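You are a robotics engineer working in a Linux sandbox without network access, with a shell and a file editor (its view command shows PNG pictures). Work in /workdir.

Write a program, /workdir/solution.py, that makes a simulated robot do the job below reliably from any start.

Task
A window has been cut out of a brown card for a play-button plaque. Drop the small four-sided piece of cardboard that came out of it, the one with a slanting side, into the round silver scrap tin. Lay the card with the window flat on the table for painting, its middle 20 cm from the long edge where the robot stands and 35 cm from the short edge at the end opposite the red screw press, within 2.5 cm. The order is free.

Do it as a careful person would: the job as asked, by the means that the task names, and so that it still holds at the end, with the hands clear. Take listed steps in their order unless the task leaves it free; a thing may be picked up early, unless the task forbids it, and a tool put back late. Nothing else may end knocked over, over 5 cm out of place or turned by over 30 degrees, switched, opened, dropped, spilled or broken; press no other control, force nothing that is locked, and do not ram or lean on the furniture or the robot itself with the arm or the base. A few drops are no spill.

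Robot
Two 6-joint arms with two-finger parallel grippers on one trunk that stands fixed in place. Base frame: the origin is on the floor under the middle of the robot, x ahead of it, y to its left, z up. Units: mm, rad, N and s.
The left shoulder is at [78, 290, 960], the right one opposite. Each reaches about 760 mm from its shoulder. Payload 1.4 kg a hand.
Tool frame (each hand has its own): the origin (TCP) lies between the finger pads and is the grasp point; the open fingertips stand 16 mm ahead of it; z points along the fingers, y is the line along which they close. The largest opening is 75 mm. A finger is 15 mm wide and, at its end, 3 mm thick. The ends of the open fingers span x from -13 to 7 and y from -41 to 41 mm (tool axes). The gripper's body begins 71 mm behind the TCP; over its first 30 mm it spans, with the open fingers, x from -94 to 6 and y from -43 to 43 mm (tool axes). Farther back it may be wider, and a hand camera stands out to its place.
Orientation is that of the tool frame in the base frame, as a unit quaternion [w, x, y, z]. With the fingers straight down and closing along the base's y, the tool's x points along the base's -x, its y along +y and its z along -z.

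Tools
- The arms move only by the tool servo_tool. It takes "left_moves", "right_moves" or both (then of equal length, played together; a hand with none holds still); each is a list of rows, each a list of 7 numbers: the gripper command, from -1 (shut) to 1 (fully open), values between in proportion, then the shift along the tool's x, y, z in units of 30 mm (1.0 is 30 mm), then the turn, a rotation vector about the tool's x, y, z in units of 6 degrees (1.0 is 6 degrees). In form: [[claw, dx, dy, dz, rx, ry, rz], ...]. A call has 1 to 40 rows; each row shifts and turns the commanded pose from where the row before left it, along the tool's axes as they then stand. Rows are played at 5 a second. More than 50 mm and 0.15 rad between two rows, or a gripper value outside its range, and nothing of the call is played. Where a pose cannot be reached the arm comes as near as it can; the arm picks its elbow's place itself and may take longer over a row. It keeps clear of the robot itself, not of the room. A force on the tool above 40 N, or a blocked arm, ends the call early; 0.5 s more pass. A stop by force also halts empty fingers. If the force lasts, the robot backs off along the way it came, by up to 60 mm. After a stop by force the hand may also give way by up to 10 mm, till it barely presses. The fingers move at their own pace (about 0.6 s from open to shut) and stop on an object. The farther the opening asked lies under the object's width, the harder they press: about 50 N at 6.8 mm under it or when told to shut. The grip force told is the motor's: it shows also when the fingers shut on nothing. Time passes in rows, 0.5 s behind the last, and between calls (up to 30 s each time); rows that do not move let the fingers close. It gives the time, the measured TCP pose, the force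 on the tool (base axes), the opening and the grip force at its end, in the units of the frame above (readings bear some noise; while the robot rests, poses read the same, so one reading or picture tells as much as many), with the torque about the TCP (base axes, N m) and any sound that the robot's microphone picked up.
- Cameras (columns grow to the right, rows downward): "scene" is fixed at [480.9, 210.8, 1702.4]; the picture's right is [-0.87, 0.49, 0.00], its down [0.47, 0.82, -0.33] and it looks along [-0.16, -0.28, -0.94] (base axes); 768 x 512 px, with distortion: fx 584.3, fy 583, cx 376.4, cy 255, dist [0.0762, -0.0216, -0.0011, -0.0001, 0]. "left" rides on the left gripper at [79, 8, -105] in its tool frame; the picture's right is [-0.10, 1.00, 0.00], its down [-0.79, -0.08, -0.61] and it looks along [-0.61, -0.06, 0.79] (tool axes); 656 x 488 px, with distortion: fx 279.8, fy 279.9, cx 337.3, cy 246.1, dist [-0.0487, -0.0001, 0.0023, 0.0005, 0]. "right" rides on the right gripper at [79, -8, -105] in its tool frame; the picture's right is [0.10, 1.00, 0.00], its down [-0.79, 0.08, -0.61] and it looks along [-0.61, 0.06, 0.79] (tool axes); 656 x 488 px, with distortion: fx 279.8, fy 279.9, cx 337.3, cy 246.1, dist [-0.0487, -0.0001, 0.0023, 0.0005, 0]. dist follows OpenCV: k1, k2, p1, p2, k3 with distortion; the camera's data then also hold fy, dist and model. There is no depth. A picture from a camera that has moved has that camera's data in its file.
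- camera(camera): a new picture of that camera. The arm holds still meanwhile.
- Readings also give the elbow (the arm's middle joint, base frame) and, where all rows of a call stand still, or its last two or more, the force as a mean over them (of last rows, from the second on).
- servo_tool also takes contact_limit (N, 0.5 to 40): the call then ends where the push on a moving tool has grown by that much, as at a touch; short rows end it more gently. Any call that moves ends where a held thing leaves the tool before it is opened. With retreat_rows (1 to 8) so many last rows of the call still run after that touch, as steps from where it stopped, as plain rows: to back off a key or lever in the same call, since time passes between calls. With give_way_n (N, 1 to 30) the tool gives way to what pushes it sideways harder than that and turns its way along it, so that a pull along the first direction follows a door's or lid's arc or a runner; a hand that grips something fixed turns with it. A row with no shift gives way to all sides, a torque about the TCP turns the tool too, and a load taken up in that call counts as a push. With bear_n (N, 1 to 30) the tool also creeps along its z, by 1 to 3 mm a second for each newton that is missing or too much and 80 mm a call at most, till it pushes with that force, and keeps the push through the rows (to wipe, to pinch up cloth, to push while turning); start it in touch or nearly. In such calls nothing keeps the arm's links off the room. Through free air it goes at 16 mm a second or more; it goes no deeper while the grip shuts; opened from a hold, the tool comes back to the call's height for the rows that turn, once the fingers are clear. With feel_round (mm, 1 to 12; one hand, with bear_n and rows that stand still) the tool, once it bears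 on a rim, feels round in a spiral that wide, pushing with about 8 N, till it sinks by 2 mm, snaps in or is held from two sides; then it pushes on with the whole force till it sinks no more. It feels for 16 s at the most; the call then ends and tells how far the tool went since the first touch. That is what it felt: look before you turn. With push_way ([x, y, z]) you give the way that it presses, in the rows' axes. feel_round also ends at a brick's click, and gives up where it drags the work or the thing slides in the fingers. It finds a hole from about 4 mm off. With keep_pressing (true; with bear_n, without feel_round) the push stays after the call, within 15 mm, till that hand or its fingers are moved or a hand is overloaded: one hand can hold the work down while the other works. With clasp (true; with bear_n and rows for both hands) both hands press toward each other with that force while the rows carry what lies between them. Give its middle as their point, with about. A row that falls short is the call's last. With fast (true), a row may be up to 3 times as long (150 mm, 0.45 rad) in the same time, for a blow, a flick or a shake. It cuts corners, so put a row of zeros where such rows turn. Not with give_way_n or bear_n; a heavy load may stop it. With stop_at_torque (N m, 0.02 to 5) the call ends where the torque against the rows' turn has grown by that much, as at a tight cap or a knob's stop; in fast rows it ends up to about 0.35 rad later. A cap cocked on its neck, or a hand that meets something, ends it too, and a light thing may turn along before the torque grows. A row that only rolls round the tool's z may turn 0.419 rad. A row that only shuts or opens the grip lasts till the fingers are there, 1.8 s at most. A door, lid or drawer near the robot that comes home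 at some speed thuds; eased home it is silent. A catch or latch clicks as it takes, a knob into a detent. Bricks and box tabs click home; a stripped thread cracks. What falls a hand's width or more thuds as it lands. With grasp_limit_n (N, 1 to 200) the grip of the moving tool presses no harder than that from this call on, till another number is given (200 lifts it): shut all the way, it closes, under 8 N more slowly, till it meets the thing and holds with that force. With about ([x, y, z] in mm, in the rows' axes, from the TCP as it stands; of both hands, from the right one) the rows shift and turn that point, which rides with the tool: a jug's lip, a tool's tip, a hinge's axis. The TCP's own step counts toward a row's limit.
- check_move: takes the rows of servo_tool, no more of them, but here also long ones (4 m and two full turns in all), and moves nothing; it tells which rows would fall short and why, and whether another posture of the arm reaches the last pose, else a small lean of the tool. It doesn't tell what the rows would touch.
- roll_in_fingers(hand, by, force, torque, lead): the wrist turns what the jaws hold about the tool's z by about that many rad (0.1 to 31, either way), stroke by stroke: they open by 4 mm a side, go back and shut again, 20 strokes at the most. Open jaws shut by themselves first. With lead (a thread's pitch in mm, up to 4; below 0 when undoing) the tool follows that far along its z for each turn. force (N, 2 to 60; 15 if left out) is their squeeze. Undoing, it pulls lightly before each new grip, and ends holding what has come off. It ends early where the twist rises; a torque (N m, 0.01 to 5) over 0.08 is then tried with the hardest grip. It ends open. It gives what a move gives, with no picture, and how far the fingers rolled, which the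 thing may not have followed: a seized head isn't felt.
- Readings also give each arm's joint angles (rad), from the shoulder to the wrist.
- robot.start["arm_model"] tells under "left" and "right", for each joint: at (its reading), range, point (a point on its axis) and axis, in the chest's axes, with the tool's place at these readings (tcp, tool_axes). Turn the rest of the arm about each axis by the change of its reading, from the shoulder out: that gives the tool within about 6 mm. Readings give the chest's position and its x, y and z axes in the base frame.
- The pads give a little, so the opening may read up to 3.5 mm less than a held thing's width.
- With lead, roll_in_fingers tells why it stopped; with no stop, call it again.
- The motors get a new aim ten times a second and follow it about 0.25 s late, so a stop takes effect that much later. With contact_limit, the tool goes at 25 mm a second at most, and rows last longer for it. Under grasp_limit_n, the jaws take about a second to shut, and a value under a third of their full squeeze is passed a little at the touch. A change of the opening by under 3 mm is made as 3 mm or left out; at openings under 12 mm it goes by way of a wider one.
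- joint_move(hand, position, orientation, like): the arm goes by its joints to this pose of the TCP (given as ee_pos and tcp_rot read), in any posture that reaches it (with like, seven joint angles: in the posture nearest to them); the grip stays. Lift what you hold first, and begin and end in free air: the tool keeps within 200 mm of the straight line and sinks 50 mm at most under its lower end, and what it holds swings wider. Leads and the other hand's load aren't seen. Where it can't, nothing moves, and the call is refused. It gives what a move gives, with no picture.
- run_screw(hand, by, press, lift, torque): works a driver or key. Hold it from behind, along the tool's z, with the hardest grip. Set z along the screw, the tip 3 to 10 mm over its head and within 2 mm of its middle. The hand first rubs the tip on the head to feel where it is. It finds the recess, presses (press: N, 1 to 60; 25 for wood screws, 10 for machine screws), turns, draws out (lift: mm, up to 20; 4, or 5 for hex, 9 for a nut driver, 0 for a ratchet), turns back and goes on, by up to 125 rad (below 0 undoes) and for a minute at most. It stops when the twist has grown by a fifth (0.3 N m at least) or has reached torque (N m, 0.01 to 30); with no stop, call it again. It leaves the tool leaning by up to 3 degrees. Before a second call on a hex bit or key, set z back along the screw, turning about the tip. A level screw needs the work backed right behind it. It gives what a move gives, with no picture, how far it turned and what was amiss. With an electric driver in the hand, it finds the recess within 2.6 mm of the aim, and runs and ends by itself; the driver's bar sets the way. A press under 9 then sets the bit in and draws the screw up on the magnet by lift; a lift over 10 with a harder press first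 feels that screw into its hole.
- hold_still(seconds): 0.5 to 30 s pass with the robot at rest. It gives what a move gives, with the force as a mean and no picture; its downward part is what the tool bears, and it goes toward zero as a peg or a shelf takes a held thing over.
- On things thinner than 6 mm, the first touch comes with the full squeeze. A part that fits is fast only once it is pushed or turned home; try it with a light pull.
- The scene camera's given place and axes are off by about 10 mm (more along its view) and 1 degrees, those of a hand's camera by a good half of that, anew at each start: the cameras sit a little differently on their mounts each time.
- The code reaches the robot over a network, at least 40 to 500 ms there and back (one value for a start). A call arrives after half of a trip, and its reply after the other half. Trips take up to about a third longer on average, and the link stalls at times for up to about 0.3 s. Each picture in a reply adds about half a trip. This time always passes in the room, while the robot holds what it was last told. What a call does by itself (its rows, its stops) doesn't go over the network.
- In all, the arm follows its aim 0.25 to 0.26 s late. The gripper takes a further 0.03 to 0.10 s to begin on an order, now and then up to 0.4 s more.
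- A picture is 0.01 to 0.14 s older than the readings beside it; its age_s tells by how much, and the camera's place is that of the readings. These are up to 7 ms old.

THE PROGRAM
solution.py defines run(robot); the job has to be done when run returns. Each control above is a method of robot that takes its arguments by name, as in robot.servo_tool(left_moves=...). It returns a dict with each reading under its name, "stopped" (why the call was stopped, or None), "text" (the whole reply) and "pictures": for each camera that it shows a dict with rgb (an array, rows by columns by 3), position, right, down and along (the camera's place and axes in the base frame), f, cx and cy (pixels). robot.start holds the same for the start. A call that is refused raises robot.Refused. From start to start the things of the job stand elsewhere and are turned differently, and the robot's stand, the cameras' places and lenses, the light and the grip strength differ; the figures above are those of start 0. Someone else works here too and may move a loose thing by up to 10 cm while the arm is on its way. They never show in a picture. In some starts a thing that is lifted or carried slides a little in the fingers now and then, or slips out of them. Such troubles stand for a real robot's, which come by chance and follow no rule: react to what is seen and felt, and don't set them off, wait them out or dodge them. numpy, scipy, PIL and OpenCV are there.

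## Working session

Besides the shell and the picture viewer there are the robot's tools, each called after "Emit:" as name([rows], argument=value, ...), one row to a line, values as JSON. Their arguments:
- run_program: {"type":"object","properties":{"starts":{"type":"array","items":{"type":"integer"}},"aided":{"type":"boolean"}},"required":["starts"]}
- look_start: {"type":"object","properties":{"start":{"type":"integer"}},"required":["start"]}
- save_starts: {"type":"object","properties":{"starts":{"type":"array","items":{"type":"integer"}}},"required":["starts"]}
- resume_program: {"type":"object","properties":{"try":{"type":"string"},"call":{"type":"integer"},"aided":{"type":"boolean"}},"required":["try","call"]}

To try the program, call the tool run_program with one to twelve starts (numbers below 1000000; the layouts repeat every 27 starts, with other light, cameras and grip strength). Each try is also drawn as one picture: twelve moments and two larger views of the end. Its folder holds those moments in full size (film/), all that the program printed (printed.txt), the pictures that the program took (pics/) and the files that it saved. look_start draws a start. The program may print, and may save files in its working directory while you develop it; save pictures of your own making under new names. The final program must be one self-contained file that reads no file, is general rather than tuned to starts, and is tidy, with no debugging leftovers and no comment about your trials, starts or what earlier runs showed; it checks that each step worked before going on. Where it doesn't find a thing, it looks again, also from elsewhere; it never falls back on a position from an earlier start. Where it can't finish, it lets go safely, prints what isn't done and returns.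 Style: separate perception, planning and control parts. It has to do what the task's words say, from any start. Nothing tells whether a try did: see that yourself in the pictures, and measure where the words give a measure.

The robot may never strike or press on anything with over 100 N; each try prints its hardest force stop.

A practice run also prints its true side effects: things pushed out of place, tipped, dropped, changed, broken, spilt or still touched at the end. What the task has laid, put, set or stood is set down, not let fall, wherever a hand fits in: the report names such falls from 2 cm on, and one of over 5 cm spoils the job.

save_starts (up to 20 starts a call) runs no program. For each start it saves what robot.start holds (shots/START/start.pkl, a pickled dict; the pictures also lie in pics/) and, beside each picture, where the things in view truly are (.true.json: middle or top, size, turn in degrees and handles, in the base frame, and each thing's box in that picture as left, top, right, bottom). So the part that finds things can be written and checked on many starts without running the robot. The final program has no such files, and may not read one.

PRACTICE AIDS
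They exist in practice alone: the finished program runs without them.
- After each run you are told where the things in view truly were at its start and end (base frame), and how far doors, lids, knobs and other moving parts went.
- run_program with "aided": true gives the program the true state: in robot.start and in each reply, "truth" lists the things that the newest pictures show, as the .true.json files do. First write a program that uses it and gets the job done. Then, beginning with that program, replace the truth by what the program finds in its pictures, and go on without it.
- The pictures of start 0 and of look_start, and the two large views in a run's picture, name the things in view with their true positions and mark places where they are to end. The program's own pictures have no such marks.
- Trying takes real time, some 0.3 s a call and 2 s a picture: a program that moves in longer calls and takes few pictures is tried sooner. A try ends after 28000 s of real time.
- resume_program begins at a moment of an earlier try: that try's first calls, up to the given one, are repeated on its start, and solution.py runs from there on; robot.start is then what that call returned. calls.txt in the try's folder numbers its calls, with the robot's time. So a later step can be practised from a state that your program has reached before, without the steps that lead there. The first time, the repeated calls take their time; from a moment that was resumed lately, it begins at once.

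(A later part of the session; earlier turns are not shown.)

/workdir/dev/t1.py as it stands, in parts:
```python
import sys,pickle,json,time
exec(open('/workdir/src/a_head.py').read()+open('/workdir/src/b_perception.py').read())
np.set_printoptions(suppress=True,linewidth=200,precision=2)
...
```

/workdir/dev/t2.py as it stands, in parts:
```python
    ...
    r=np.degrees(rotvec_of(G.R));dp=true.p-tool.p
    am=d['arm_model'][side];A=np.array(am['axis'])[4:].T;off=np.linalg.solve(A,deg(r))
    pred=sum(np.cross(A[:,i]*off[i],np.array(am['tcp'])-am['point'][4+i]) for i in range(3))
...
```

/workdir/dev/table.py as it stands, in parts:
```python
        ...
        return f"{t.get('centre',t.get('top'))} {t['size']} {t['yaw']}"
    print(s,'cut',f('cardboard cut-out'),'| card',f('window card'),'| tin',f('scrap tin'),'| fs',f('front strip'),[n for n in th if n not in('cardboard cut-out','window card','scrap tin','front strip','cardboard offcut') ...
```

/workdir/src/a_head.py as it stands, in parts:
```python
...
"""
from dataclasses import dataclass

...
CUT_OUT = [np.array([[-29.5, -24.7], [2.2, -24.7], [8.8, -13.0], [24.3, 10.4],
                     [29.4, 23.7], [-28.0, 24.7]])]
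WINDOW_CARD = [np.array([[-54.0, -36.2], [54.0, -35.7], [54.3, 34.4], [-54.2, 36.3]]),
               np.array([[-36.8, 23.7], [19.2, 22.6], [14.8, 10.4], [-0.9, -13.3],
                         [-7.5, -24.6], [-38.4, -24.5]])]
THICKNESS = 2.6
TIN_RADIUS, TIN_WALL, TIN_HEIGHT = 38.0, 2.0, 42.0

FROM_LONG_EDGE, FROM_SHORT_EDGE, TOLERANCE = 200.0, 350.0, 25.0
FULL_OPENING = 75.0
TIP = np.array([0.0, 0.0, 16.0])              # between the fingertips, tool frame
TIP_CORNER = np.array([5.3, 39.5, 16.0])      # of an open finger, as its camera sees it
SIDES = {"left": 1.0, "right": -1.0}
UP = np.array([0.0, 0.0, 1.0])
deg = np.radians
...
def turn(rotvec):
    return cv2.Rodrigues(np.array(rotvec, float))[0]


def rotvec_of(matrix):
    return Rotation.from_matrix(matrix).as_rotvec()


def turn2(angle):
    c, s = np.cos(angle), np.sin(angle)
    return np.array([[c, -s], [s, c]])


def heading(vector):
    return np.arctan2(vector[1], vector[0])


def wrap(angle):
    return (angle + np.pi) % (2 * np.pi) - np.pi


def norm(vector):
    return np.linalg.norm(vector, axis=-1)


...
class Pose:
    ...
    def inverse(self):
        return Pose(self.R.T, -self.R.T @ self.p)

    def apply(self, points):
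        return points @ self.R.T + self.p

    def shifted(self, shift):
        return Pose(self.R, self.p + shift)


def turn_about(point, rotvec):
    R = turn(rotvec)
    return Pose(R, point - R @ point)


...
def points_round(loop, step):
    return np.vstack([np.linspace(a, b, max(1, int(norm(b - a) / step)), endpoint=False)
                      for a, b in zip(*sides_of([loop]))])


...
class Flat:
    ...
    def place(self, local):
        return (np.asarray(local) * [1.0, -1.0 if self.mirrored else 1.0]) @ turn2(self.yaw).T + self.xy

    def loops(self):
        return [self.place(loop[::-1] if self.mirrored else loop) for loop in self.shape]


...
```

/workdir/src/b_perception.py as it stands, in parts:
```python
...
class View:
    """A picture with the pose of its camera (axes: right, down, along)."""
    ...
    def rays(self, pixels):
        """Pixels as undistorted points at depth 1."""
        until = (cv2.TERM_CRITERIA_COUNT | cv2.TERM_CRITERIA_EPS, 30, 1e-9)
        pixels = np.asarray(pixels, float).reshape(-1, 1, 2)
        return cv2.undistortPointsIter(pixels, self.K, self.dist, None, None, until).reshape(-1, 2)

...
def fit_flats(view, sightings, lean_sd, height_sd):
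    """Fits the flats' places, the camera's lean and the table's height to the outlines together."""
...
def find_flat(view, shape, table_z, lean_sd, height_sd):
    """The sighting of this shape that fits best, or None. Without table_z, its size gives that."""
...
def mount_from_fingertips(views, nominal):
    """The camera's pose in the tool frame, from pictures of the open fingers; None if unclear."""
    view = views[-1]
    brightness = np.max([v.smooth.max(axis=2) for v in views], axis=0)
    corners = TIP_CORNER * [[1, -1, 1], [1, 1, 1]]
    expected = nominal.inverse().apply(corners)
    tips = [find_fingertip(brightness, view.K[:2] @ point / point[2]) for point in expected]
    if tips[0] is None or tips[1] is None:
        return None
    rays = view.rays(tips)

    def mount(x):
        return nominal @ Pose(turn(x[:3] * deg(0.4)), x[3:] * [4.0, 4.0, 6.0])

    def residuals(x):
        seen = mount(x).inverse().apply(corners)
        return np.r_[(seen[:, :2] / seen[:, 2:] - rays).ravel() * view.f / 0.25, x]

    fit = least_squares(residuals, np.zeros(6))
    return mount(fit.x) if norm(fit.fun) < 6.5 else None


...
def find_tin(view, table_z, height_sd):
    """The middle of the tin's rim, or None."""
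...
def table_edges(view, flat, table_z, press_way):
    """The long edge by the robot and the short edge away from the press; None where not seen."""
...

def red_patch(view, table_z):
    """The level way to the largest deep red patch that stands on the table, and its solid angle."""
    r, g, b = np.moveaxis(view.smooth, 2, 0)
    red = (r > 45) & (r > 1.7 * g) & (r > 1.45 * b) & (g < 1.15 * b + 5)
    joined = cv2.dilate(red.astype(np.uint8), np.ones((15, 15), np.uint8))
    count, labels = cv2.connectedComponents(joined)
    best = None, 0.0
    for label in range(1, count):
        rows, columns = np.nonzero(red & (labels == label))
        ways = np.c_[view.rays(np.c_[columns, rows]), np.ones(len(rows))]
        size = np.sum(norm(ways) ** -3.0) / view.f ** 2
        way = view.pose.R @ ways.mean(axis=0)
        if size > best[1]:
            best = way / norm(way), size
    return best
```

View /workdir/view/a.jpg

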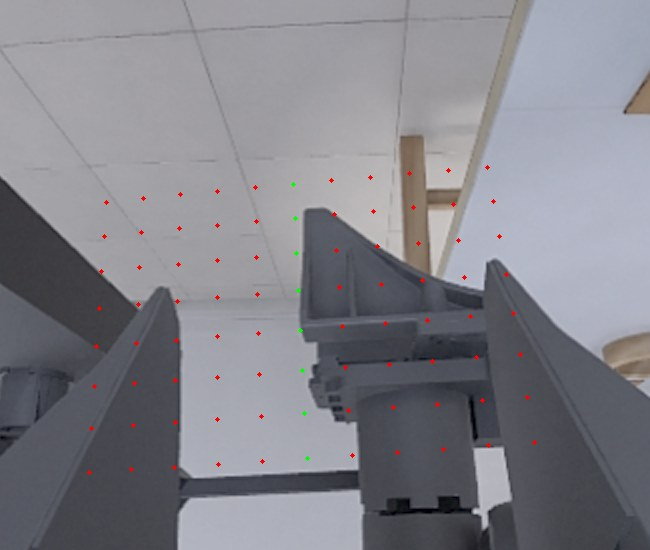

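```bash
cd /workdir; cat > src/c_planning.py <<'E'
# ======================================================================================
# Planning
# ======================================================================================

class Chain:
    """The kinematics of one arm, in the base frame."""

    def __init__(self, start, side):
        model = start["arm_model"][side]
        chest = Pose(np.array(start["chest axes"], float).T, np.array(start["chest position"], float))
        self.moving = [i for i, axis in enumerate(model["axis"]) if any(axis)]
        self.at, self.limits, points, axes = (np.array(model[key], float)[self.moving]
                                              for key in ("at", "range", "point", "axis"))
        self.points = chest.apply(points)
        self.axes = axes @ chest.R.T / norm(axes)[:, None]
        self.tool = chest @ Pose(turn(rotvec_of(np.array(model["tool_axes"]).T)), np.array(model["tcp"]))
        self.limits[2, 0] = max(self.limits[2, 0], 0.35)      # keep the elbow bent

    def forward(self, joints):
        """The tool's pose, the joints' axes and a point on each."""
        link, axes, points = Pose(np.eye(3), np.zeros(3)), [], []
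        for point, axis, change in zip(self.points, self.axes, joints - self.at):
            axes.append(link.R @ axis)
            points.append(link.apply(point))
            link = link @ turn_about(point, axis * change)
        return link @ self.tool, np.array(axes), np.array(points)

    def solve(self, target):
        """Joint angles for this pose of the tool, or None."""
        joints = self.at.copy()
        for _ in range(30):
            tool, axes, points = self.forward(joints)
            miss = np.r_[target.p - tool.p, 200.0 * rotvec_of(target.R @ tool.R.T)]
            if norm(miss) < 0.5:
                return joints
            jacobian = np.c_[np.cross(axes, tool.p - points), 200.0 * axes]
            step = np.linalg.solve(jacobian @ jacobian.T + 50.0 * np.eye(6), jacobian @ miss)
            joints += step * min(1.0, 0.5 / abs(step).max())
            joints[2] = max(joints[2], 0.1)
        return None

    def reaches(self, target, margin=0.13):
        joints = self.solve(target)
        return joints is not None and min((joints - self.limits[:, 0]).min(),
                                          (self.limits[:, 1] - joints).min()) > margin

    def bearing(self, xy):
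        return heading(xy[:2] - self.points[0, :2])


def orientation(yaw, pitch, roll=0.0):
    """Fingers down, rolled, swung forward by pitch, and facing yaw; the camera is behind them."""
    return turn(UP * yaw) @ np.diag([-1.0, 1.0, -1.0]) @ turn([0.0, -pitch, 0.0]) @ turn([roll, 0.0, 0.0])


def hand_points(opening):
    """Points all over the fingers, the gripper's front and the camera, in the tool frame."""
    points = []
    for back in np.r_[0.0:60.0:4.0, 60.0:120.0:10.0]:
        far = np.interp(back, [0, 26, 38, 46, 54, 60], [-7, -32, -47, -61, -83, -94])
        thick = np.interp(back, [0, 18, 70], [3, 7, 26])
        points += [[x, sign * y, TIP[2] - back] for x in np.linspace(far, 7.0, int((7 - far) / 5) + 1)
                   for y in (opening / 2, opening / 2 + thick) for sign in (-1, 1)]
    points += [[x, y, z] for x in (60, 80, 100) for y in (-25, 0, 25) for z in (-92, -110, -128)]
    return np.array(points, float)


def gap_to_tin(points, tin):
    """The least distance between these points and the tin's wall."""
    if tin is None:
        return np.inf
    beside = abs(norm(points[:, :2] - tin[:2]) - TIN_RADIUS - TIN_WALL / 2)
    return np.hypot(beside, np.maximum(points[:, 2] - tin[2], 0.0)).min() - TIN_WALL / 2


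def viewing_pose(chain, mount, point, distance, yaw, least_pitch):
    """The steepest pose in reach whose camera sees the point just clear of the fingertips."""
    for pitch in np.arange(least_pitch, deg(56), deg(5)):
        R = orientation(yaw, pitch)
        sight = R @ mount.R @ [0.0, -np.sin(deg(17)), np.cos(deg(17))]
        pose = Pose(R, point - distance * sight - R @ mount.p)
        if chain.reaches(pose):
            return pose
    return None


@dataclass
class Grip:
    """A way to pinch a flat with the fingertips down on the table, in the flat's own frame."""
    point: tuple
    across: float        # direction of the line along which the fingers close
    width: float
    opening: float       # of the fingers as they come down
    pitch: float = 0.0
    flipped: bool = False

    def pose(self, flat, table_z):
        line = flat.place(turn2(self.across)[:, 0]) - flat.xy
        R = orientation(heading(line) + (np.pi / 2 if self.flipped else -np.pi / 2), self.pitch)
        lowest = TIP + [min(5.0, 25.0 * self.pitch), 0.0, 0.0]
        return Pose(R, np.r_[flat.place(self.point), table_z] - R @ lowest)


CUT_OUT_GRIPS = [Grip((-11.0, 0.0), np.pi / 2, 49.0, 68.0)]
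CARD_GRIPS = [Grip((-4.0, 29.3), np.pi / 2, 12.5, 36.0), Grip((-22.0, 29.6), np.pi / 2, 12.5, 36.0),
              Grip((-23.0, -30.3), np.pi / 2, 11.5, 36.0)]


def grip_choices(grips):
    """All variants of these grips, the most upright first."""
    for pitch in deg(np.arange(0.0, 41.0, 5.0)):
        for grip in grips:
            for flipped in (False, True):
                yield replace(grip, pitch=pitch, flipped=flipped)


def is_feasible(chain, grip, flat, table_z, tin, gap):
    pose = grip.pose(flat, table_z)
    return (abs(wrap(heading(-pose.R[:, 0]) - chain.bearing(pose.p))) < deg(110)
            and gap_to_tin(pose.apply(hand_points(grip.opening)), tin) > gap
            and chain.reaches(pose) and chain.reaches(pose.shifted(UP * HOVER)))


def plan_pick(chain, flat, table_z, tin):
    """A grip for the cut-out, or None."""
    for gap in (14.0, 9.0, 5.0):
        for grip in grip_choices(CUT_OUT_GRIPS):
            if is_feasible(chain, grip, flat, table_z, tin, gap):
                return grip
    return None


def plan_lay(chain, card, goal, table_z, tin):
    """A grip for the card and how the card is to lie at the goal, or None."""
    for gap in (14.0, 6.0):
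        for grip in grip_choices(CARD_GRIPS):
            if not is_feasible(chain, grip, card, table_z, tin, gap):
                continue
            for change in deg([0, -15, 15, -30, 30, -50, 50, -70, 70, -90, 90]):
                laid = replace(card, xy=goal, yaw=card.yaw + change)
                rim = points_round(laid.loops()[0], 5.0)
                if (gap_to_tin(np.c_[rim, np.full(len(rim), table_z)], tin) > gap
                        and is_feasible(chain, grip, laid, table_z, tin, gap)):
                    return grip, laid
    return None


def plan_drop(chain, held, width, tin):
    """The pose in which the held outline (tool frame) dips aslant into the tin, or None."""
    hand, table_z = hand_points(width + RELEASE), tin[2] - TIN_HEIGHT
    options = []
    for yaw in chain.bearing(tin) + deg([0, -20, 20, -45, 45]):
        for pitch in deg([30, 40, 45, 50, 55]):
            for roll in deg([0, -15, 15, -30, 30]):
                R = orientation(yaw, pitch, roll)
                piece = held @ R.T
                middle, radius = cv2.minEnclosingCircle(piece[:, :2].astype(np.float32))
                pose = Pose(R, np.r_[tin[:2] - middle, table_z + 16.0 - piece[:, 2].min()])
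                while gap_to_tin(pose.apply(hand), tin) < 7.0 or pose.apply(hand)[:, 2].min() < table_z + 20.0:
                    pose = pose.shifted(2.0 * UP)
                dip = tin[2] - pose.apply(held)[:, 2].min()
                merit = (min(TIN_RADIUS - radius, 7.0) + 0.15 * min(dip, 15.0)
                         - 2.0 * abs(roll) - 2.0 * pitch - abs(yaw - chain.bearing(tin)))
                options.append((merit, pose))
    for _, pose in sorted(options, key=lambda option: -option[0]):
        if chain.reaches(pose) and chain.reaches(pose.shifted(UP * OVER_TIN)):
            return pose
    return None


def goal_between(long_edge, short_edge):
    return np.linalg.solve([long_edge.inward, short_edge.inward],
                           [long_edge.offset + FROM_LONG_EDGE, short_edge.offset + FROM_SHORT_EDGE])


E
cat > src/d_control.py <<'E'
# ======================================================================================
# Control
# ======================================================================================

class Arm:
    """One arm: its moves, its camera, and what has been learnt of the errors of its readings."""

    def __init__(self, robot, side):
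        self.robot, self.side = robot, side
        self.chain = Chain(robot.start, side)
        self.take_readings(robot.start)
        self.command, self.asked_opening = self.read, FULL_OPENING
        self.open_views = [View(robot.start["pictures"][side])]
        self.given_mount = self.read.inverse() @ self.open_views[0].pose
        self.mount, self.mount_known = self.given_mount, False
        self.wrist_errors, self.lean_sd, self.yaw_known = np.zeros(3), deg(3.0), False
        self.table_z, self.height_sd = None, 20.0

    def take_readings(self, reply):
        w, x, y, z = reply[self.side + "_tcp_rot"]
        self.read = Pose(Rotation.from_quat([x, y, z, w]).as_matrix(),
                         np.array(reply[self.side + "_ee_pos"], float))
        self.joints = np.array(reply[self.side + "_joint angles"], float)[self.chain.moving]
        self.opening = reply[self.side + "_opening"]

    # The tool truly stands turned about its TCP, as if the wrist joints read wrong.

    def wrist_axes(self, joints):
        return self.chain.forward(joints)[1][3:].T

    @property
    def tool(self):
        return Pose(turn(self.wrist_axes(self.joints) @ self.wrist_errors) @ self.read.R, self.read.p)

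    def reading_for(self, target):
        joints = self.chain.solve(target)
        axes = self.wrist_axes(self.joints if joints is None else joints)
        return Pose(turn(-axes @ self.wrist_errors) @ target.R, target.p)

    def learn_turn(self, rotvec):
        self.wrist_errors += np.linalg.lstsq(self.wrist_axes(self.joints), rotvec, rcond=0.1)[0]

    def picture(self):
        """A new view from the hand's camera, with the camera's corrected pose."""
        view = View(self.robot.camera(camera=self.side)["pictures"][self.side])
        self.read = view.pose @ self.given_mount.inverse()
        if not self.mount_known and self.opening > FULL_OPENING - 0.5:
            self.open_views.append(view)
            mount = mount_from_fingertips(self.open_views, self.given_mount) if len(self.open_views) > 2 else None
            if mount is not None:
                self.mount, self.mount_known = mount, True
        view.pose = self.tool @ self.mount
        return view

    def play(self, command, pace, rests=0, **limits):
        """Leads the commanded pose straight to this one, pace mm a row. False if cut short."""
        shift, rotvec = command.p - self.command.p, rotvec_of(self.command.R.T @ command.R)
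        count = int(np.clip(np.ceil(max(norm(shift) / pace, norm(rotvec) / min(0.12, 0.008 * pace))), 1, 36))
        claw = 2.0 * self.asked_opening / FULL_OPENING - 1.0
        rows = [[claw, *(shift @ self.command.R @ turn(rotvec * i / count) / count / 30.0),
                 *(rotvec / count / deg(6.0))] for i in range(count)]
        rows += [[claw] + [0.0] * 6] * rests
        reply = self.robot.servo_tool(**{self.side + "_moves": np.array(rows).tolist()}, **limits)
        self.take_readings(reply)
        whole = not reply["stopped"] and "out of reach" not in reply["text"]
        if not whole:
            print("DBG short:", [l for l in reply["text"].split("\n") if "reach" in l or "stopped" in l])
        self.command = command if whole else self.read
        return whole

    def move(self, target, pace=30.0):
        return self.play(self.reading_for(target), pace)

    def shift(self, shift, pace=12.0):
        return self.play(self.command.shifted(shift), pace)

    def settle(self, target, within, height_within=np.inf, angle_within=deg(0.6)):
        """Takes up what the soft joints leave between the tool and the target."""
        for _ in range(6):
            tool = self.tool
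            shift, rotvec = target.p - tool.p, rotvec_of(target.R @ tool.R.T)
            if abs(shift[2]) < height_within:
                shift[2] = 0.0
            tilt = rotvec @ tool.R * [1.0, 0.4, 0.4]
            print("DBG settle", shift.round(1), np.degrees(rotvec @ tool.R).round(1))
            if norm(shift) < within and norm(tilt) < angle_within:
                return True
            if not self.play(Pose(turn(rotvec) @ self.command.R, self.command.p + shift), 12.0):
                return False
        return norm(shift) < 2 * within and norm(tilt) < 2 * angle_within

    def set_fingers(self, opening, **limits):
        self.asked_opening = opening
        return self.play(self.command, 30.0, rests=2, **limits)

    def touch_down(self, expected_z):
        """Lowers the hand till the table stops it and it bears on it lightly."""
        drop = self.read.p[2] - expected_z + 4.0
        for _ in range(5):
            before = self.read.p[2]
            if not self.shift(-drop * UP, pace=4.0):
                return False
            print("DBG touch", drop, self.read.p[2] - expected_z, self.command.p[2] - expected_z)
            if drop <= 4.0 and before - self.read.p[2] < 0.7 and self.read.p[2] < expected_z + 5.0:
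                return True
            drop = 4.0
        return False


E
python3 - <<'E'
s=open('/workdir/src/a_head.py').read()
s=s.replace("from dataclasses import dataclass","from dataclasses import dataclass, replace")
s=s.replace('''SIDES = {''','''HOVER = 35.0                                  # fingertips over the table for the close look
OVER_TIN = 50.0                               # above the dropping pose for the look at the tin
RELEASE = 8.0                                 # opening beyond a thing's width that lets it go
PINCH_FORCE = 8.0
SIDES = {''')
open('/workdir/src/a_head.py','w').write(s)
E
cat > dev/exp4.py <<'E'
def look(arm, shapes):
    view=arm.picture()
    S=[s for s in (find_flat(view,sh,arm.table_z,arm.lean_sd,arm.height_sd) for sh in shapes) if s]
    if not S: print('nothing');return view,[]
    if len(S)>1: S=fit_flats(view,S,arm.lean_sd,arm.height_sd)
    before=view.pose.p;arm.learn_turn(S[0].lean);view.pose=arm.tool@arm.mount;d=view.pose.p-before
    arm.table_z=S[0].table_z+d[2];arm.lean_sd,arm.height_sd=deg(.5),4.
    F=[replace(s.flat,xy=s.flat.xy+d[:2]) for s in S]
    print('look lean',np.degrees(S[0].lean).round(2),'z',round(arm.table_z,1),[(f.xy.round(1),round(np.degrees(f.yaw),1),round(s.misfit,2)) for f,s in zip(F,S)],np.degrees(arm.wrist_errors).round(1),arm.mount_known)
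    return view,F
def pick(robot,side,shape,grips,force):
    arm=Arm(robot,side);sv=View(robot.start['pictures']['scene'])
    s=find_flat(sv,shape,None,deg(.6),40);arm.table_z=s.table_z;tin=find_tin(sv,s.table_z,4.)
    arm.move(Pose(orientation(0,deg(25)),np.array([290,380*SIDES[side],980.])));arm.picture()
    arm.move(viewing_pose(arm.chain,arm.mount,np.r_[s.flat.xy,s.table_z],290,0,0))
    v,F=look(arm,[shape]);f=F[0]
    g=[g for g in grip_choices(grips) if is_feasible(arm.chain,g,f,arm.table_z,tin,14)][0];print(g)
    arm.asked_opening=g.opening
    arm.move(g.pose(f,arm.table_z).shifted(UP*HOVER));v,F=look(arm,[shape]);f=F[0]
    T=g.pose(f,arm.table_z);arm.move(T.shifted(UP*5),12);arm.settle(T,1.5,angle_within=deg(.35))
    v,F=look(arm,[shape]);f=F[0] if F else f;T=g.pose(f,arm.table_z);arm.settle(T,1.5,angle_within=deg(.35))
    print('touch',arm.touch_down(T.p[2]),(T.p-arm.tool.p).round(1),np.degrees(rotvec_of(arm.tool.R.T@T.R)).round(2))
    look(arm,[shape])
    arm.set_fingers(0.,grasp_limit_n=force);print('closed',arm.opening);arm.picture()
    arm.set_fingers(0.);print('closed',arm.opening)
    arm.shift(UP*30);print('lifted',arm.opening,arm.read.p-T.p);arm.picture()
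    arm.shift([0,20,0]);print('moved',arm.opening)
    print(robot.hold_still(seconds=2)['text'])
    arm.touch_down(T.p[2]);arm.set_fingers(g.opening);arm.shift(UP*60);arm.picture()
    arm.move(Pose(orientation(0,deg(25)),np.array([290,380*SIDES[side],980.])))
def run(robot):
    pick(robot,'right',CUT_OUT,CUT_OUT_GRIPS,8)
    pick(robot,'left',WINDOW_CARD,CARD_GRIPS,8)
E
cat src/a_head.py src/b_perception.py src/c_planning.py src/d_control.py dev/exp4.py > solution.py; python3 -c "import solution"
```

```text
(no output)
```

Emit:
run_program(starts=[0])

```text
start 0: the program ran to its end; ended at 70 s after 53 calls; force stops 0; side effects: none; picture: runs/008_start0/film.png
truly, at the start (base frame, mm): cardboard cut-out middle [424.0, -90.0, 761.0], turned -90.0 degrees; scrap tin middle [504.0, -230.0, 781.0], turned 157.0 degrees; window card middle [450.0, 220.0, 761.0], turned -90.0 degrees; front strip top [450.0, -400.0, 760.0], turned -90.0 degrees; cardboard offcut middle [499.0, -247.0, 765.0], turned 165.0 degrees; cardboard offcut middle [504.0, -230.0, 765.0], turned 159.0 degrees; cardboard offcut middle [510.0, -213.0, 765.0], turned 153.0 degrees; sponge middle [650.0, 325.0, 776.0]
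truly, at the end (base frame, mm): cardboard cut-out middle [423.0, -70.0, 761.0], turned -89.0 degrees; scrap tin middle [504.0, -230.0, 781.0], turned 157.0 degrees; window card middle [451.0, 241.0, 761.0], turned -90.0 degrees; front strip top [450.0, -400.0, 760.0], turned -90.0 degrees; cardboard offcut middle [499.0, -247.0, 765.0], turned 165.0 degrees; cardboard offcut middle [504.0, -230.0, 765.0], turned 159.0 degrees; cardboard offcut middle [510.0, -213.0, 765.0], turned 153.0 degrees; sponge middle [650.0, 325.0, 776.0]
truly, parts that move: board clip turns from 0 (shut) to 28 (open) degrees: -0 at the start, -0 to -0 on the way, -0 at the end
force: [-4.0, -3.5, 0.2]
right_mean force: [-4.72, -3.11, 0.7]
right_ft_torque: [-0.04, -0.02, 0.05]
right_opening: 47.6
right_gripper_force: 10.5
right_joint angles: [0.529, 0.887, 0.0, 1.302, 0.958, 1.552, 0.497]
right_elbow: [254.0, -186.9, 1127.0]
chest position: [0.1, 0.0, 960.1]
chest axes: [[1.0, 0.0, 0.0], [0.0, 1.0, 0.0], [0.0, 0.0, 1.0]]
DBG touch 24.926564491360296 1.0265644913602046 -7.869961841126155
DBG touch 4.0 0.9265644913602955 -11.869961841126155
look lean [2.61 0.5  0.  ] z 758.8 [(array([449.5, 218.1]), np.float64(1.6), np.float64(0.15))] [ 1.   2.4 -0. ] True
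Grip(point=(-4.0, 29.3), across=1.5707963267948966, width=12.5, opening=36.0, pitch=np.float64(0.0), flipped=False)
look lean [0.09 0.12 0.  ] z 759.6 [(array([451.2, 220.8]), np.float64(1.7), np.float64(0.2))] [ 1.2  2.5 -0. ] True
DBG settle [-3.2  0.4  0. ] [0.3 0.6 0.1]
DBG settle [0.8 0.5 0. ] [ 0.2 -0.1  0.1]
look lean [-0.04  0.04  0.  ] z 759.4 [(array([451.1, 221.2]), np.float64(1.9), np.float64(0.22))] [ 1.2  2.5 -0. ] True
DBG settle [0.6 0.6 0. ] [ 0.2 -0.1 -0. ]
DBG touch 12.232091944358103 0.27120472904698545 -7.050055680183846
DBG touch 4.0 0.1712047290469627 -11.050055680183846
touch True [ 0.1 -0.2 -0.2] [-0.27  0.1  -0.15]
look lean [ 0.3  -0.11  0.  ] z 758.6 [(array([451.6, 221.5]), np.float64(1.8), np.float64(0.23))] [ 1.1  2.8 -0. ] True
closed 11.1
closed 11.1
lifted 11.1 [-8.81409586  2.3628009  11.27120473]
moved 11.1
clock: 58.7
left_ee_pos: [439.6, 271.5, 787.9]
left_tcp_rot: [-0.005, -0.018, 1.0, -0.02]
left_wrist_force: [1.6, -1.2, -2.1]
left_mean force: [1.34, -0.41, -1.99]
left_ft_torque: [0.08, 0.02, 0.07]
left_opening: 11.1
left_gripper_force: 5.5
left_joint angles: [0.047, 0.777, 0.0, 1.534, 0.84, 1.529, 0.082]
left_elbow: [265.2, 290.0, 1147.8]
right_ee_pos: [290.0, -377.7, 975.5]
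right_tcp_rot: [0.214, -0.001, 0.977, 0.01]
right_wrist_force: [0.1, 0.6, -1.6]
right_mean force: [0.16, 0.47, -1.31]
right_ft_torque: [-0.1, 0.0, -0.05]
right_opening: 67.6
right_gripper_force: 0.1
right_joint angles: [-0.382, -0.326, 0.0, 2.126, 0.946, 1.396, -0.349]
right_elbow: [-0.1, -276.0, 1209.9]
chest position: [0.1, 0.0, 960.1]
chest axes: [[1.0, 0.0, 0.0], [0.0, 1.0, 0.0], [0.0, 0.0, 1.0]]
DBG touch 16.271204729046985 8.671204729046963 2.678739590769169
DBG touch 4.0 4.671204729046963 -1.321260409230831
DBG touch 4.0 0.8712047290468945 -5.321260409230831
DBG touch 4.0 -0.1287952709531055 -9.321260409230831
DBG touch 4.0 -0.42879527095306 -13.321260409230831
```

```bash
cd /workdir; head -22 runs/008_start0/printed.txt | sed 's/np.float64//g' | cut -c1-170; sed -i 's/CUT_OUT_GRIPS,8)/CUT_OUT_GRIPS,200)/; s/CARD_GRIPS,8)/CARD_GRIPS,200)/; s/^    print(robot.hold_still(seconds=2)\[.text.\])/    print(robot.hold_still(seconds=2)[side+"_gripper_force"])/' dev/exp4.py; cat src/a_head.py src/b_perception.py src/c_planning.py src/d_control.py dev/exp4.py | sed 's/print("DBG/str("DBG".split() or "/' > /dev/null; cat src/a_head.py src/b_perception.py src/c_planning.py src/d_control.py dev/exp4.py > solution.py
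```

```text
look lean [-0.55 -0.68  0.  ] z 761.1 [(array([423., -87.]), (1.3), (0.11))] [-0.4  0.8 -0. ] True
Grip(point=(-11.0, 0.0), across=1.5707963267948966, width=49.0, opening=68.0, pitch=(0.0), flipped=False)
look lean [-0.17  0.04  0.  ] z 759.2 [(array([423.2, -86.6]), (1.4), (0.12))] [-0.2  0.9 -0. ] True
DBG settle [-3.6 -0.3  0. ] [-0.   0.9 -0.3]
DBG settle [ 0.3 -0.8  0. ] [ 0.2  0.1 -0.1]
look lean [-0.15  0.03  0.  ] z 759.3 [(array([423.3, -86.6]), (1.5), (0.11))] [-0.1  1.  -0. ] True
DBG settle [ 0.4 -0.6  0. ] [ 0.  -0.1 -0.1]
DBG touch 13.841125862782178 0.8265644913602728 -8.94339734976586
DBG touch 4.0 0.4265644913602955 -12.94339734976586
touch True [-0.5 -1.5 -0.4] [ 0.05  0.04 -0.07]
look lean [-0.11 -0.04  0.  ] z 758.5 [(array([423.5, -86.3]), (1.5), (0.12))] [-0.1  1.2 -0. ] True
closed 47.6
closed 47.6
lifted 47.6 [-8.09296828 -3.36201874  6.72656449]
moved 47.6
clock: 24.3
left_ee_pos: [300.8, 146.0, 994.2]
left_tcp_rot: [0.003, 0.002, 1.0, 0.001]
left_wrist_force: [-0.3, 0.1, -0.1]
left_mean force: [0.0, 0.2, 0.06]
left_ft_torque: [-0.03, 0.01, -0.02]
left_opening: 75.0
```

Emit:
run_program(starts=[0])

```text
start 0: the program ran to its end; ended at 66 s after 54 calls; force stops 0; side effects: none; picture: runs/009_start0/film.png
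truly, at the start (base frame, mm): cardboard cut-out middle [424.0, -90.0, 761.0], turned -90.0 degrees; scrap tin middle [504.0, -230.0, 781.0], turned 157.0 degrees; window card middle [450.0, 220.0, 761.0], turned -90.0 degrees; front strip top [450.0, -400.0, 760.0], turned -90.0 degrees; cardboard offcut middle [499.0, -247.0, 765.0], turned 165.0 degrees; cardboard offcut middle [504.0, -230.0, 765.0], turned 159.0 degrees; cardboard offcut middle [510.0, -213.0, 765.0], turned 153.0 degrees; sponge middle [650.0, 325.0, 776.0]
truly, at the end (base frame, mm): cardboard cut-out middle [423.0, -67.0, 761.0], turned -90.0 degrees; scrap tin middle [504.0, -230.0, 781.0], turned 157.0 degrees; window card middle [451.0, 240.0, 761.0], turned -89.0 degrees; front strip top [450.0, -400.0, 760.0], turned -90.0 degrees; cardboard offcut middle [499.0, -247.0, 765.0], turned 165.0 degrees; cardboard offcut middle [504.0, -230.0, 765.0], turned 159.0 degrees; cardboard offcut middle [510.0, -213.0, 765.0], turned 153.0 degrees; sponge middle [650.0, 325.0, 776.0]
truly, parts that move: board clip turns from 0 (shut) to 28 (open) degrees: -0 at the start, -0 to -0 on the way, -0 at the end
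look lean [-0.17 -0.41  0.  ] z 760.6 [(array([422.3, -85.7]), np.float64(1.3), np.float64(0.11))] [-0.3  0.3 -0. ] True
Grip(point=(-11.0, 0.0), across=1.5707963267948966, width=49.0, opening=68.0, pitch=np.float64(0.0), flipped=False)
look lean [-0.23  0.    0.  ] z 759.0 [(array([423.4, -86.4]), np.float64(1.4), np.float64(0.1))] [-0.2  0.5 -0. ] True
DBG settle [-3.7 -0.4  0. ] [-0.1  0.9 -0.4]
DBG settle [1.4 0.5 0. ] [-0.2 -0.5  0.4]
DBG settle [-0.5 -0.5  0. ] [0.1 0.1 0. ]
look lean [-0.45 -0.24  0.  ] z 759.5 [(array([423.9, -86.9]), np.float64(1.4), np.float64(0.13))] [-0.2  1.1 -0. ] True
DBG settle [ 0.1 -1.1  0. ] [-0.3  0.3  0. ]
DBG touch 10.438063739116956 0.6665981176657851 -5.982729345042344
DBG touch 4.0 0.3665981176657169 -9.982729345042344
touch True [-1.1 -2.  -0.4] [-0.06  0.87  0.02]
look lean [-0.09  0.07  0.  ] z 758.8 [(array([423.7, -86.5]), np.float64(1.4), np.float64(0.12))] [-0.1  1.1 -0. ] True
closed 47.3
closed 47.3
lifted 47.3 [-7.19803523 -2.16991763 10.16659812]
moved 47.3
49.5
DBG touch 25.566598117665762 0.8665981176657169 -5.549327462708106
DBG touch 4.0 0.5665981176657624 -9.549327462708106
look lean [2.46 0.63 0.  ] z 758.5 [(array([449.2, 217.4]), np.float64(1.5), np.float64(0.14))] [ 1.1  2.3 -0. ] True
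Grip(point=(-4.0, 29.3), across=1.5707963267948966, width=12.5, opening=36.0, pitch=np.float64(0.0), flipped=False)
look lean [0.02 0.07 0.  ] z 759.4 [(array([451.2, 220.8]), np.float64(1.7), np.float64(0.2))] [ 1.2  2.3 -0. ] True
DBG settle [-2.3  0.9  0. ] [0.3 0.7 0.2]
DBG settle [ 2.1 -0.1  0. ] [-0.1 -0.4 -0.1]
DBG settle [-0.3 -0.1  0. ] [-0.2  0.1 -0.1]
look lean [0.14 0.02 0.  ] z 759.2 [(array([451.2, 221.3]), np.float64(1.8), np.float64(0.23))] [ 1.2  2.4 -0. ] True
DBG settle [-0.3  0.2  0. ] [-0.   0.1 -0.2]
DBG touch 12.205015561333084 0.22549747556615785 -7.004125106104993
DBG touch 4.0 0.1254974755661351 -11.004125106104993
touch True [-3.2  0.2 -0.1] [-0.09  0.54 -0.07]
look lean [0.09 0.01 0.  ] z 759.0 [(array([451.6, 221.2]), np.float64(1.8), np.float64(0.26))] [ 1.2  2.5 -0. ] True
closed 10.5
closed 10.5
lifted 10.5 [-6.11838186  0.65955466 12.52549748]
moved 10.5
49.7
DBG touch 17.925497475566203 8.125497475566135 1.0703774183288033
DBG touch 4.0 2.9254974755662033 -2.9296225816711967
DBG touch 4.0 0.22549747556615785 -6.929622581671197
DBG touch 4.0 0.1254974755661351 -10.929622581671197
```

```bash
cd /workdir; python3 - <<'E'
s=open('src/a_head.py').read()
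s=s.replace("HOVER = 35.0 ","HOVER = 55.0 ")
s=s.replace("PINCH_FORCE = 8.0\n","CARRY = 11.0                                  # the card over the table on its way\nPINCH_FORCE = 8.0\n")
s=s.replace("THICKNESS = 2.6\n","SHAPES = {\"cut-out\": CUT_OUT, \"card\": WINDOW_CARD}\nTHICKNESS = 2.6\n")
open('src/a_head.py','w').write(s)
s=open('src/b_perception.py').read()
i=s.index('def red_patch')
s=s[:i]+'''def red_patch(view):
    """The way to the largest deep red thing in the picture, and the solid angle that it fills."""
    r, g, b = np.moveaxis(view.smooth, 2, 0)
    red = (r > 45) & (r > 1.7 * g) & (r > 1.45 * b) & (g < 1.15 * b + 5)
    count, labels = cv2.connectedComponents(cv2.dilate(red.astype(np.uint8), np.ones((15, 15), np.uint8)))
    best = UP, 0.0
    for label in range(1, count):
        rows, columns = np.nonzero(red & (labels == label))
        ways = np.c_[view.rays(np.c_[columns, rows]), np.ones(len(rows))]
        size = np.sum(norm(ways) ** -3.0) / view.f ** 2
        if size > best[1]:
            best = view.pose.R @ ways.mean(axis=0), size
    return best


'''
open('src/b_perception.py','w').write(s)
s=open('src/d_control.py').read()
s=s.replace('''    def set_fingers(self''','''    def glide(self, target, step=45.0):
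        """Goes straight to the target in short stretches, each steered by where the tool is."""
        start = self.tool
        rotvec = rotvec_of(target.R @ start.R.T)
        count = int(np.ceil(max(norm(target.p - start.p) / step, norm(rotvec) / deg(15), 1.0)))
        for share in np.arange(1, count + 1) / count:
            aim = self.reading_for(Pose(turn(share * rotvec) @ start.R, start.p + share * (target.p - start.p)))
            command = Pose(aim.R @ self.read.R.T @ self.command.R, self.command.p + aim.p - self.read.p)
            if not self.play(command, 12.0):
                return False
        return True

    def rise(self, height):
        """Goes straight up till the TCP is at about this height."""
        target = Pose(self.tool.R, np.r_[self.read.p[:2], height])
        if self.read.p[2] < height - 3.0:
            return self.move(target.shifted(7.0 * UP), 12.0)
        return True

    def holds(self, width):
        return abs(self.opening - width + 1.0) < 4.5

    def set_fingers(self''')
s=s.replace("drop = self.read.p[2] - expected_z + 4.0","drop = max(self.read.p[2] - expected_z + 4.0, self.command.p[2] - expected_z + 7.0)")
open('src/d_control.py','w').write(s)
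E
cat > src/e_job.py <<'E'
# ======================================================================================
# The job
# ======================================================================================

class Setback(Exception):
    """A step has not worked; the part of the job that it belongs to is begun anew."""


@dataclass
class Look:
    view: View
    flats: dict
    tin: np.ndarray


class Job:
    def __init__(self, robot):
        self.robot = robot
        self.arms = {side: Arm(robot, side) for side in SIDES}
        self.safe_z = min(arm.read.p[2] for arm in self.arms.values()) - 15.0
        self.table_z = None
        self.places = {}            # where each thing was last seen, by any camera
        self.tin = None             # where a hand's camera, which is truer, last saw the tin
        self.long_edge = None       # as the scene camera sees it
        self.press_way = None

    # ------------------------------------------------------------------------- looking

    def look_from_above(self):
        """Notes what the scene camera shows."""
        view = View(self.robot.camera(camera="scene")["pictures"]["scene"])
        sightings = {name: find_flat(view, shape, self.table_z, deg(0.6), 40.0) for name, shape in SHAPES.items()}
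        sightings = {name: s for name, s in sightings.items() if s}
        for name, sighting in sightings.items():
            self.places[name] = sighting.flat.xy
            self.table_z = self.table_z or sighting.table_z
            self.long_edge = self.long_edge or table_edges(view, sighting.flat, sighting.table_z, UP[1:])[0]
        tin = None if self.table_z is None else find_tin(view, self.table_z, 15.0)
        if tin is not None:
            self.places["tin"] = tin[:2]
        print("DBG scene", {k: v.round() for k, v in self.places.items()}, list(sightings), tin, self.table_z)
        return Look(view, {name: s.flat for name, s in sightings.items()}, tin)

    def look(self, arm, names=tuple(SHAPES)):
        """Notes what the hand's camera shows; flats in view also tell how the hand truly leans."""
        view = arm.picture()
        arm.table_z = arm.table_z or self.table_z
        sightings = {name: find_flat(view, SHAPES[name], arm.table_z, arm.lean_sd, arm.height_sd) for name in names}
        sightings = {name: s for name, s in sightings.items() if s}
        flats = self.level(arm, view, sightings) if sightings else {}
        tin = None if arm.table_z is None else find_tin(view, arm.table_z, arm.height_sd)
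        self.places.update({name: flat.xy for name, flat in flats.items()})
        if tin is not None:
            self.places["tin"] = self.tin = tin[:2]
        print("DBG look", arm.side, {k: (f.xy.round(1).tolist(), round(float(np.degrees(f.yaw)), 1), f.mirrored) for k, f in flats.items()},
              "tin", None if tin is None else tin.round(1), "z", arm.table_z and round(arm.table_z, 1), np.degrees(arm.wrist_errors).round(1), arm.mount_known)
        return Look(view, flats, tin)

    def level(self, arm, view, sightings):
        """Corrects the arm and the view by these sightings; gives the flats as they then lie."""
        fitted = list(sightings.values())
        if len(fitted) > 1:
            fitted = fit_flats(view, fitted, arm.lean_sd, arm.height_sd)
        lean, table_z, yaw = fitted[0].lean, fitted[0].table_z, 0.0
        view.pose = turn_about(view.pose.p, lean) @ view.pose
        if self.long_edge and not arm.yaw_known:
            edge = table_edges(view, fitted[0].flat, table_z, UP[1:])[0]
            if edge and abs(wrap(heading(self.long_edge.inward) - heading(edge.inward))) < deg(12):
                yaw, arm.yaw_known = wrap(heading(self.long_edge.inward) - heading(edge.inward)), True
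        tool = arm.tool
        arm.learn_turn(rotvec_of(turn(UP * yaw) @ turn(lean)))
        camera = Pose(turn(UP * yaw) @ turn(lean) @ tool.R, tool.p) @ arm.mount
        change, view.pose = camera @ view.pose.inverse(), camera
        arm.table_z, arm.lean_sd, arm.height_sd = table_z + change.p[2], deg(0.5), 4.0
        self.table_z = self.table_z or arm.table_z
        return {name: replace(s.flat, xy=change.apply(np.r_[s.flat.xy, table_z])[:2], yaw=s.flat.yaw + yaw)
                for name, s in zip(sightings, fitted)}

    def look_at(self, arm, xy, distance=300.0, yaw=0.0, least_pitch=0.0):
        table_z = arm.table_z or self.table_z
        pose = viewing_pose(arm.chain, arm.mount, np.r_[xy, table_z], distance, yaw, least_pitch)
        if pose is None:
            return Look(None, {}, None)
        arm.asked_opening = FULL_OPENING
        arm.move(pose)
        return self.look(arm)

    def tin_for(self, arm):
        return None if self.tin is None else np.r_[self.tin, arm.table_z + TIN_HEIGHT]

    def park(self, arm, yaw=deg(45)):
        """Takes the hand up and aside, where its camera looks along the table."""
        if arm.table_z is not None:
            arm.rise(arm.table_z + TIN_HEIGHT + 50.0)
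        sign = SIDES[arm.side]
        arm.asked_opening = FULL_OPENING
        pose = Pose(orientation(sign * yaw, deg(70)), np.array([350.0, sign * 470.0, self.safe_z]))
        if norm(arm.read.p - pose.p) > 20.0 or norm(rotvec_of(pose.R.T @ arm.tool.R)) > deg(5):
            arm.move(pose, 40.0)

    def park_all(self, but=None):
        for arm in self.arms.values():
            if arm is not but:
                self.park(arm)

    def find_press(self):
        """Looks toward both ends of the table and notes the way to the red press."""
        for yaw in deg([45, 75, 15]):
            patches = []
            for arm in self.arms.values():
                self.park(arm, yaw)
                way, size = red_patch(arm.picture())
                if way[1] * SIDES[arm.side] > 0.3 * norm(way):
                    patches.append((size, SIDES[arm.side]))
            patches = sorted(patches + [(0.0, 0.0)] * 2, reverse=True)
            print("DBG press", patches)
            if patches[0][0] > max(6e-4, 2.5 * patches[1][0]):
                self.press_way = np.array([0.0, patches[0][1]])
                return
        raise Setback("the red press was not found")

    def search(self, name):
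        """Looks for a thing afresh: from above, then with the hands' cameras along the table."""
        self.places.pop(name, None)
        self.park_all()
        self.look_from_above()
        for arm in self.arms.values():
            for x, y in ((330.0, 350.0), (330.0, 130.0), (460.0, 130.0), (460.0, 350.0)):
                if name in self.places:
                    break
                arm.move(Pose(orientation(0.0, deg(15)), np.array([x, y * SIDES[arm.side], self.safe_z])))
                self.look(arm)
            self.park(arm)
        if name not in self.places:
            raise Setback(f"the {name} was not found")
        return self.places[name]

    def arms_for(self, *places):
        """The arms, the one that has the shorter way to the farthest of these places first."""
        return sorted(self.arms.values(),
                      key=lambda arm: max(norm(xy - arm.chain.points[0, :2]) for xy in places))

    # ------------------------------------------------------------------------ handling

    def pinch(self, arm, name, flat, plan):
        """Brings the fingertips down on both sides of the flat and closes them lightly.

        Gives the grip, and the flat as it lay."""
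        for _ in range(4):
            grip = plan(flat)
            if grip is None:
                raise Setback(f"no grip on the {name} is in reach")
            print("DBG", grip)
            arm.asked_opening = grip.opening
            flat, in_place = self.come_down(arm, name, grip, flat)
            if in_place:
                arm.set_fingers(0.0, grasp_limit_n=PINCH_FORCE)
                print("DBG closed", arm.opening)
                if not arm.holds(grip.width):
                    raise Setback(f"the fingers missed the {name}")
                return grip, flat
            arm.rise(arm.table_z + TIP[2] + HOVER)
            if flat is None:
                break
        raise Setback(f"the {name} did not stay where it was seen")

    def come_down(self, arm, name, grip, flat):
        """Lowers the open fingers by stages, looking at each. Gives the flat as last seen,
        and whether the fingertips stand on the table beside it."""
        for height, slack in ((HOVER, 25.0), (7.0, 9.0), (0.0, 5.0)):
            target = grip.pose(flat, arm.table_z)
            if height > 0.0:
                arm.move(target.shifted(UP * height), 25.0 if height == HOVER else 12.0)
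            if height < HOVER and not arm.settle(target, 1.5, angle_within=deg(0.4)):
                return flat, False
            if height == 0.0 and not arm.touch_down(target.p[2]):
                return flat, False
            flat = self.look(arm, [name]).flats.get(name)
            if flat is None:
                return None, False
            target, tool = grip.pose(flat, arm.table_z), arm.tool
            if (norm(target.p[:2] - tool.p[:2]) > slack or norm(rotvec_of(target.R.T @ tool.R)) > deg(slack)
                    or gap_to_tin(target.apply(hand_points(grip.opening)), self.tin_for(arm)) < 3.0):
                return flat, False
        return flat, True

    def let_go(self, arm):
        """Opens the fingers, first lowering what they hold to the table, and takes the hand up."""
        if arm.asked_opening == 0.0:
            if arm.opening > 5.0 and gap_to_tin(arm.tool.apply(hand_points(FULL_OPENING)) * [1, 1, 0],
                                                self.tin_for(arm)) > 0.0:
                arm.touch_down(arm.table_z + (arm.tool.R @ -TIP)[2])
            arm.set_fingers(min(FULL_OPENING, arm.opening + 2 * RELEASE))
        if arm.table_z is not None:
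            arm.rise(arm.table_z + TIP[2] + HOVER)

    # ------------------------------------------------------------- the cut-out and the tin

    def scrap_cut_out(self):
        for name in ("cut-out", "tin"):
            if name not in self.places:
                self.search(name)
        arm = self.arms_for(self.places["cut-out"], self.places["tin"])[0]
        self.park_all(but=arm)
        if self.look_at(arm, self.places["tin"], 330.0).tin is None:
            self.places.pop("tin")
            raise Setback("the tin was not where it had been seen")
        flat = self.look_at(arm, self.places["cut-out"], 260.0).flats.get("cut-out")
        if flat is None:
            self.places.pop("cut-out")
            raise Setback("the cut-out was not where it had been seen")
        grip, flat = self.pinch(arm, "cut-out", flat,
                                lambda flat: plan_pick(arm.chain, flat, arm.table_z, self.tin_for(arm)))
        outline = np.c_[flat.loops()[0], np.full(len(flat.loops()[0]), arm.table_z + THICKNESS / 2)]
        held = arm.tool.inverse().apply(outline)
        held[:, 1] -= (held[:, 1].min() + held[:, 1].max()) / 2
        self.drop_into_tin(arm, grip, held)
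        self.look_at(arm, self.tin, 230.0)
        self.park(arm)
        self.look_from_above()

    def drop_into_tin(self, arm, grip, held):
        def check(moved):
            if not arm.holds(grip.width):
                raise Setback("the cut-out slipped out of the fingers")

        check(arm.rise(arm.table_z + TIN_HEIGHT + 40.0))
        for _ in range(3):
            tin = self.tin_for(arm)
            pose = plan_drop(arm.chain, held, grip.width, tin)
            if pose is None:
                raise Setback("the tin is out of reach")
            print("DBG drop", (pose.p - tin).round(), np.degrees(Rotation.from_matrix(pose.R @ np.diag([-1.0, 1, -1])).as_euler("ZYX")).round(),
                  "dip", tin[2] - pose.apply(held)[:, 2].min(), "r", norm(pose.apply(held)[:, :2] - tin[:2]).max())
            check(arm.move(pose.shifted(UP * OVER_TIN), 15.0))
            seen = self.look(arm, []).tin
            if seen is None:
                raise Setback("the tin was not where it had been seen")
            if norm(seen[:2] - tin[:2]) > 25.0:
                continue
            pose = pose.shifted(seen - tin)
            check(arm.move(pose.shifted(UP * 24.0), 10.0))
            check(arm.settle(pose, 1.5, angle_within=deg(2)))
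            self.look(arm, [])
            check(arm.glide(pose))
            check(arm.settle(pose, 2.0, height_within=3.0, angle_within=deg(2)))
            self.look(arm, [])
            arm.set_fingers(grip.width + RELEASE)
            arm.picture()
            arm.rise(pose.p[2] + 40.0)
            return
        raise Setback("the tin did not stay where it was seen")

    # ------------------------------------------------------------------------- the card

    def survey_card(self, arm):
        """The card and its goal, from one picture that shows the card and both edges."""
        for aside, distance, pitch in ((110.0, 430.0, 25), (0.0, 430.0, 25), (170.0, 500.0, 35), (50.0, 520.0, 35)):
            look = self.look_at(arm, self.places["card"] - aside * self.press_way, distance, 0.0, deg(pitch))
            if "card" in look.flats:
                card = look.flats["card"]
                long_edge, short_edge = table_edges(look.view, card, arm.table_z, self.press_way)
                if long_edge and short_edge:
                    print("DBG edges", long_edge.distance(card.xy), short_edge.distance(card.xy), goal_between(long_edge, short_edge))
                    return card, goal_between(long_edge, short_edge)
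        self.places.pop("card")
        raise Setback("the card and the table's edges were not seen together")

    def lay_card(self):
        if self.press_way is None:
            self.find_press()
        if "card" not in self.places:
            self.search("card")
        arm = self.arms_for(self.places["card"] - 100.0 * self.press_way)[0]
        self.park_all(but=arm)
        card, goal = self.survey_card(arm)
        for _ in range(2):
            if norm(card.xy - goal) < TOLERANCE / 2:
                return
            self.carry_card(arm, card, goal)
            card, goal = self.survey_card(arm)
        if norm(card.xy - goal) > TOLERANCE - 5.0:
            raise Setback(f"the card lies {norm(card.xy - goal):.0f} mm from its place")

    def carry_card(self, arm, card, goal):
        def plan(card):
            return plan_lay(arm.chain, card, goal, arm.table_z, self.tin_for(arm)) or (None, None)

        grip, card = self.pinch(arm, "card", card, lambda card: plan(card)[0])
        laid = plan(card)[1]
        start = arm.tool
        target = grip.pose(laid, arm.table_z) @ grip.pose(card, arm.table_z).inverse() @ start
        print("DBG lay", np.degrees(laid.yaw - card.yaw))
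        for step in (lambda: arm.rise(start.p[2] + CARRY),
                     lambda: arm.glide(target.shifted(UP * CARRY)),
                     lambda: arm.settle(target, 2.0, angle_within=deg(1))):
            moved = step()
            print("DBG height", arm.read.p[2] - start.p[2], arm.opening)
            if not arm.holds(grip.width):
                raise Setback("the card slipped out of the fingers")
        if not arm.touch_down(target.p[2]):
            raise Setback("the table was not felt under the card")
        arm.set_fingers(grip.opening)
        arm.rise(target.p[2] + HOVER)
        self.places["card"] = goal

    # ---------------------------------------------------------------------------- in all

    def attempt(self, part, tries=6):
        """Does a part of the job, anew after each setback. Gives None, or what is amiss."""
        trouble = None
        for _ in range(tries):
            try:
                part()
                return None
            except (Setback, self.robot.Refused) as setback:
                trouble = str(setback)
                print("Setback:", trouble)
                for arm in self.arms.values():
                    self.let_go(arm)
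        return trouble

    def run(self):
        self.attempt(self.find_press, tries=1)
        self.park_all()
        self.look_from_above()
        troubles = {"the cut-out is not in the tin": self.attempt(self.scrap_cut_out),
                    "the card is not at its place": self.attempt(self.lay_card)}
        self.park_all()
        for undone, trouble in troubles.items():
            if trouble:
                print(f"Not done: {undone} ({trouble}).")
        if not any(troubles.values()):
            print("Done: the cut-out is in the tin and the card lies at its place.")


def run(robot):
    Job(robot).run()
E
cat > dev/build.sh <<'E'
cd /workdir; cat src/a_head.py src/b_perception.py src/c_planning.py src/d_control.py src/e_job.py > solution.py; python3 -c "import solution"
E
sh dev/build.sh
```

```text
(no output)
```

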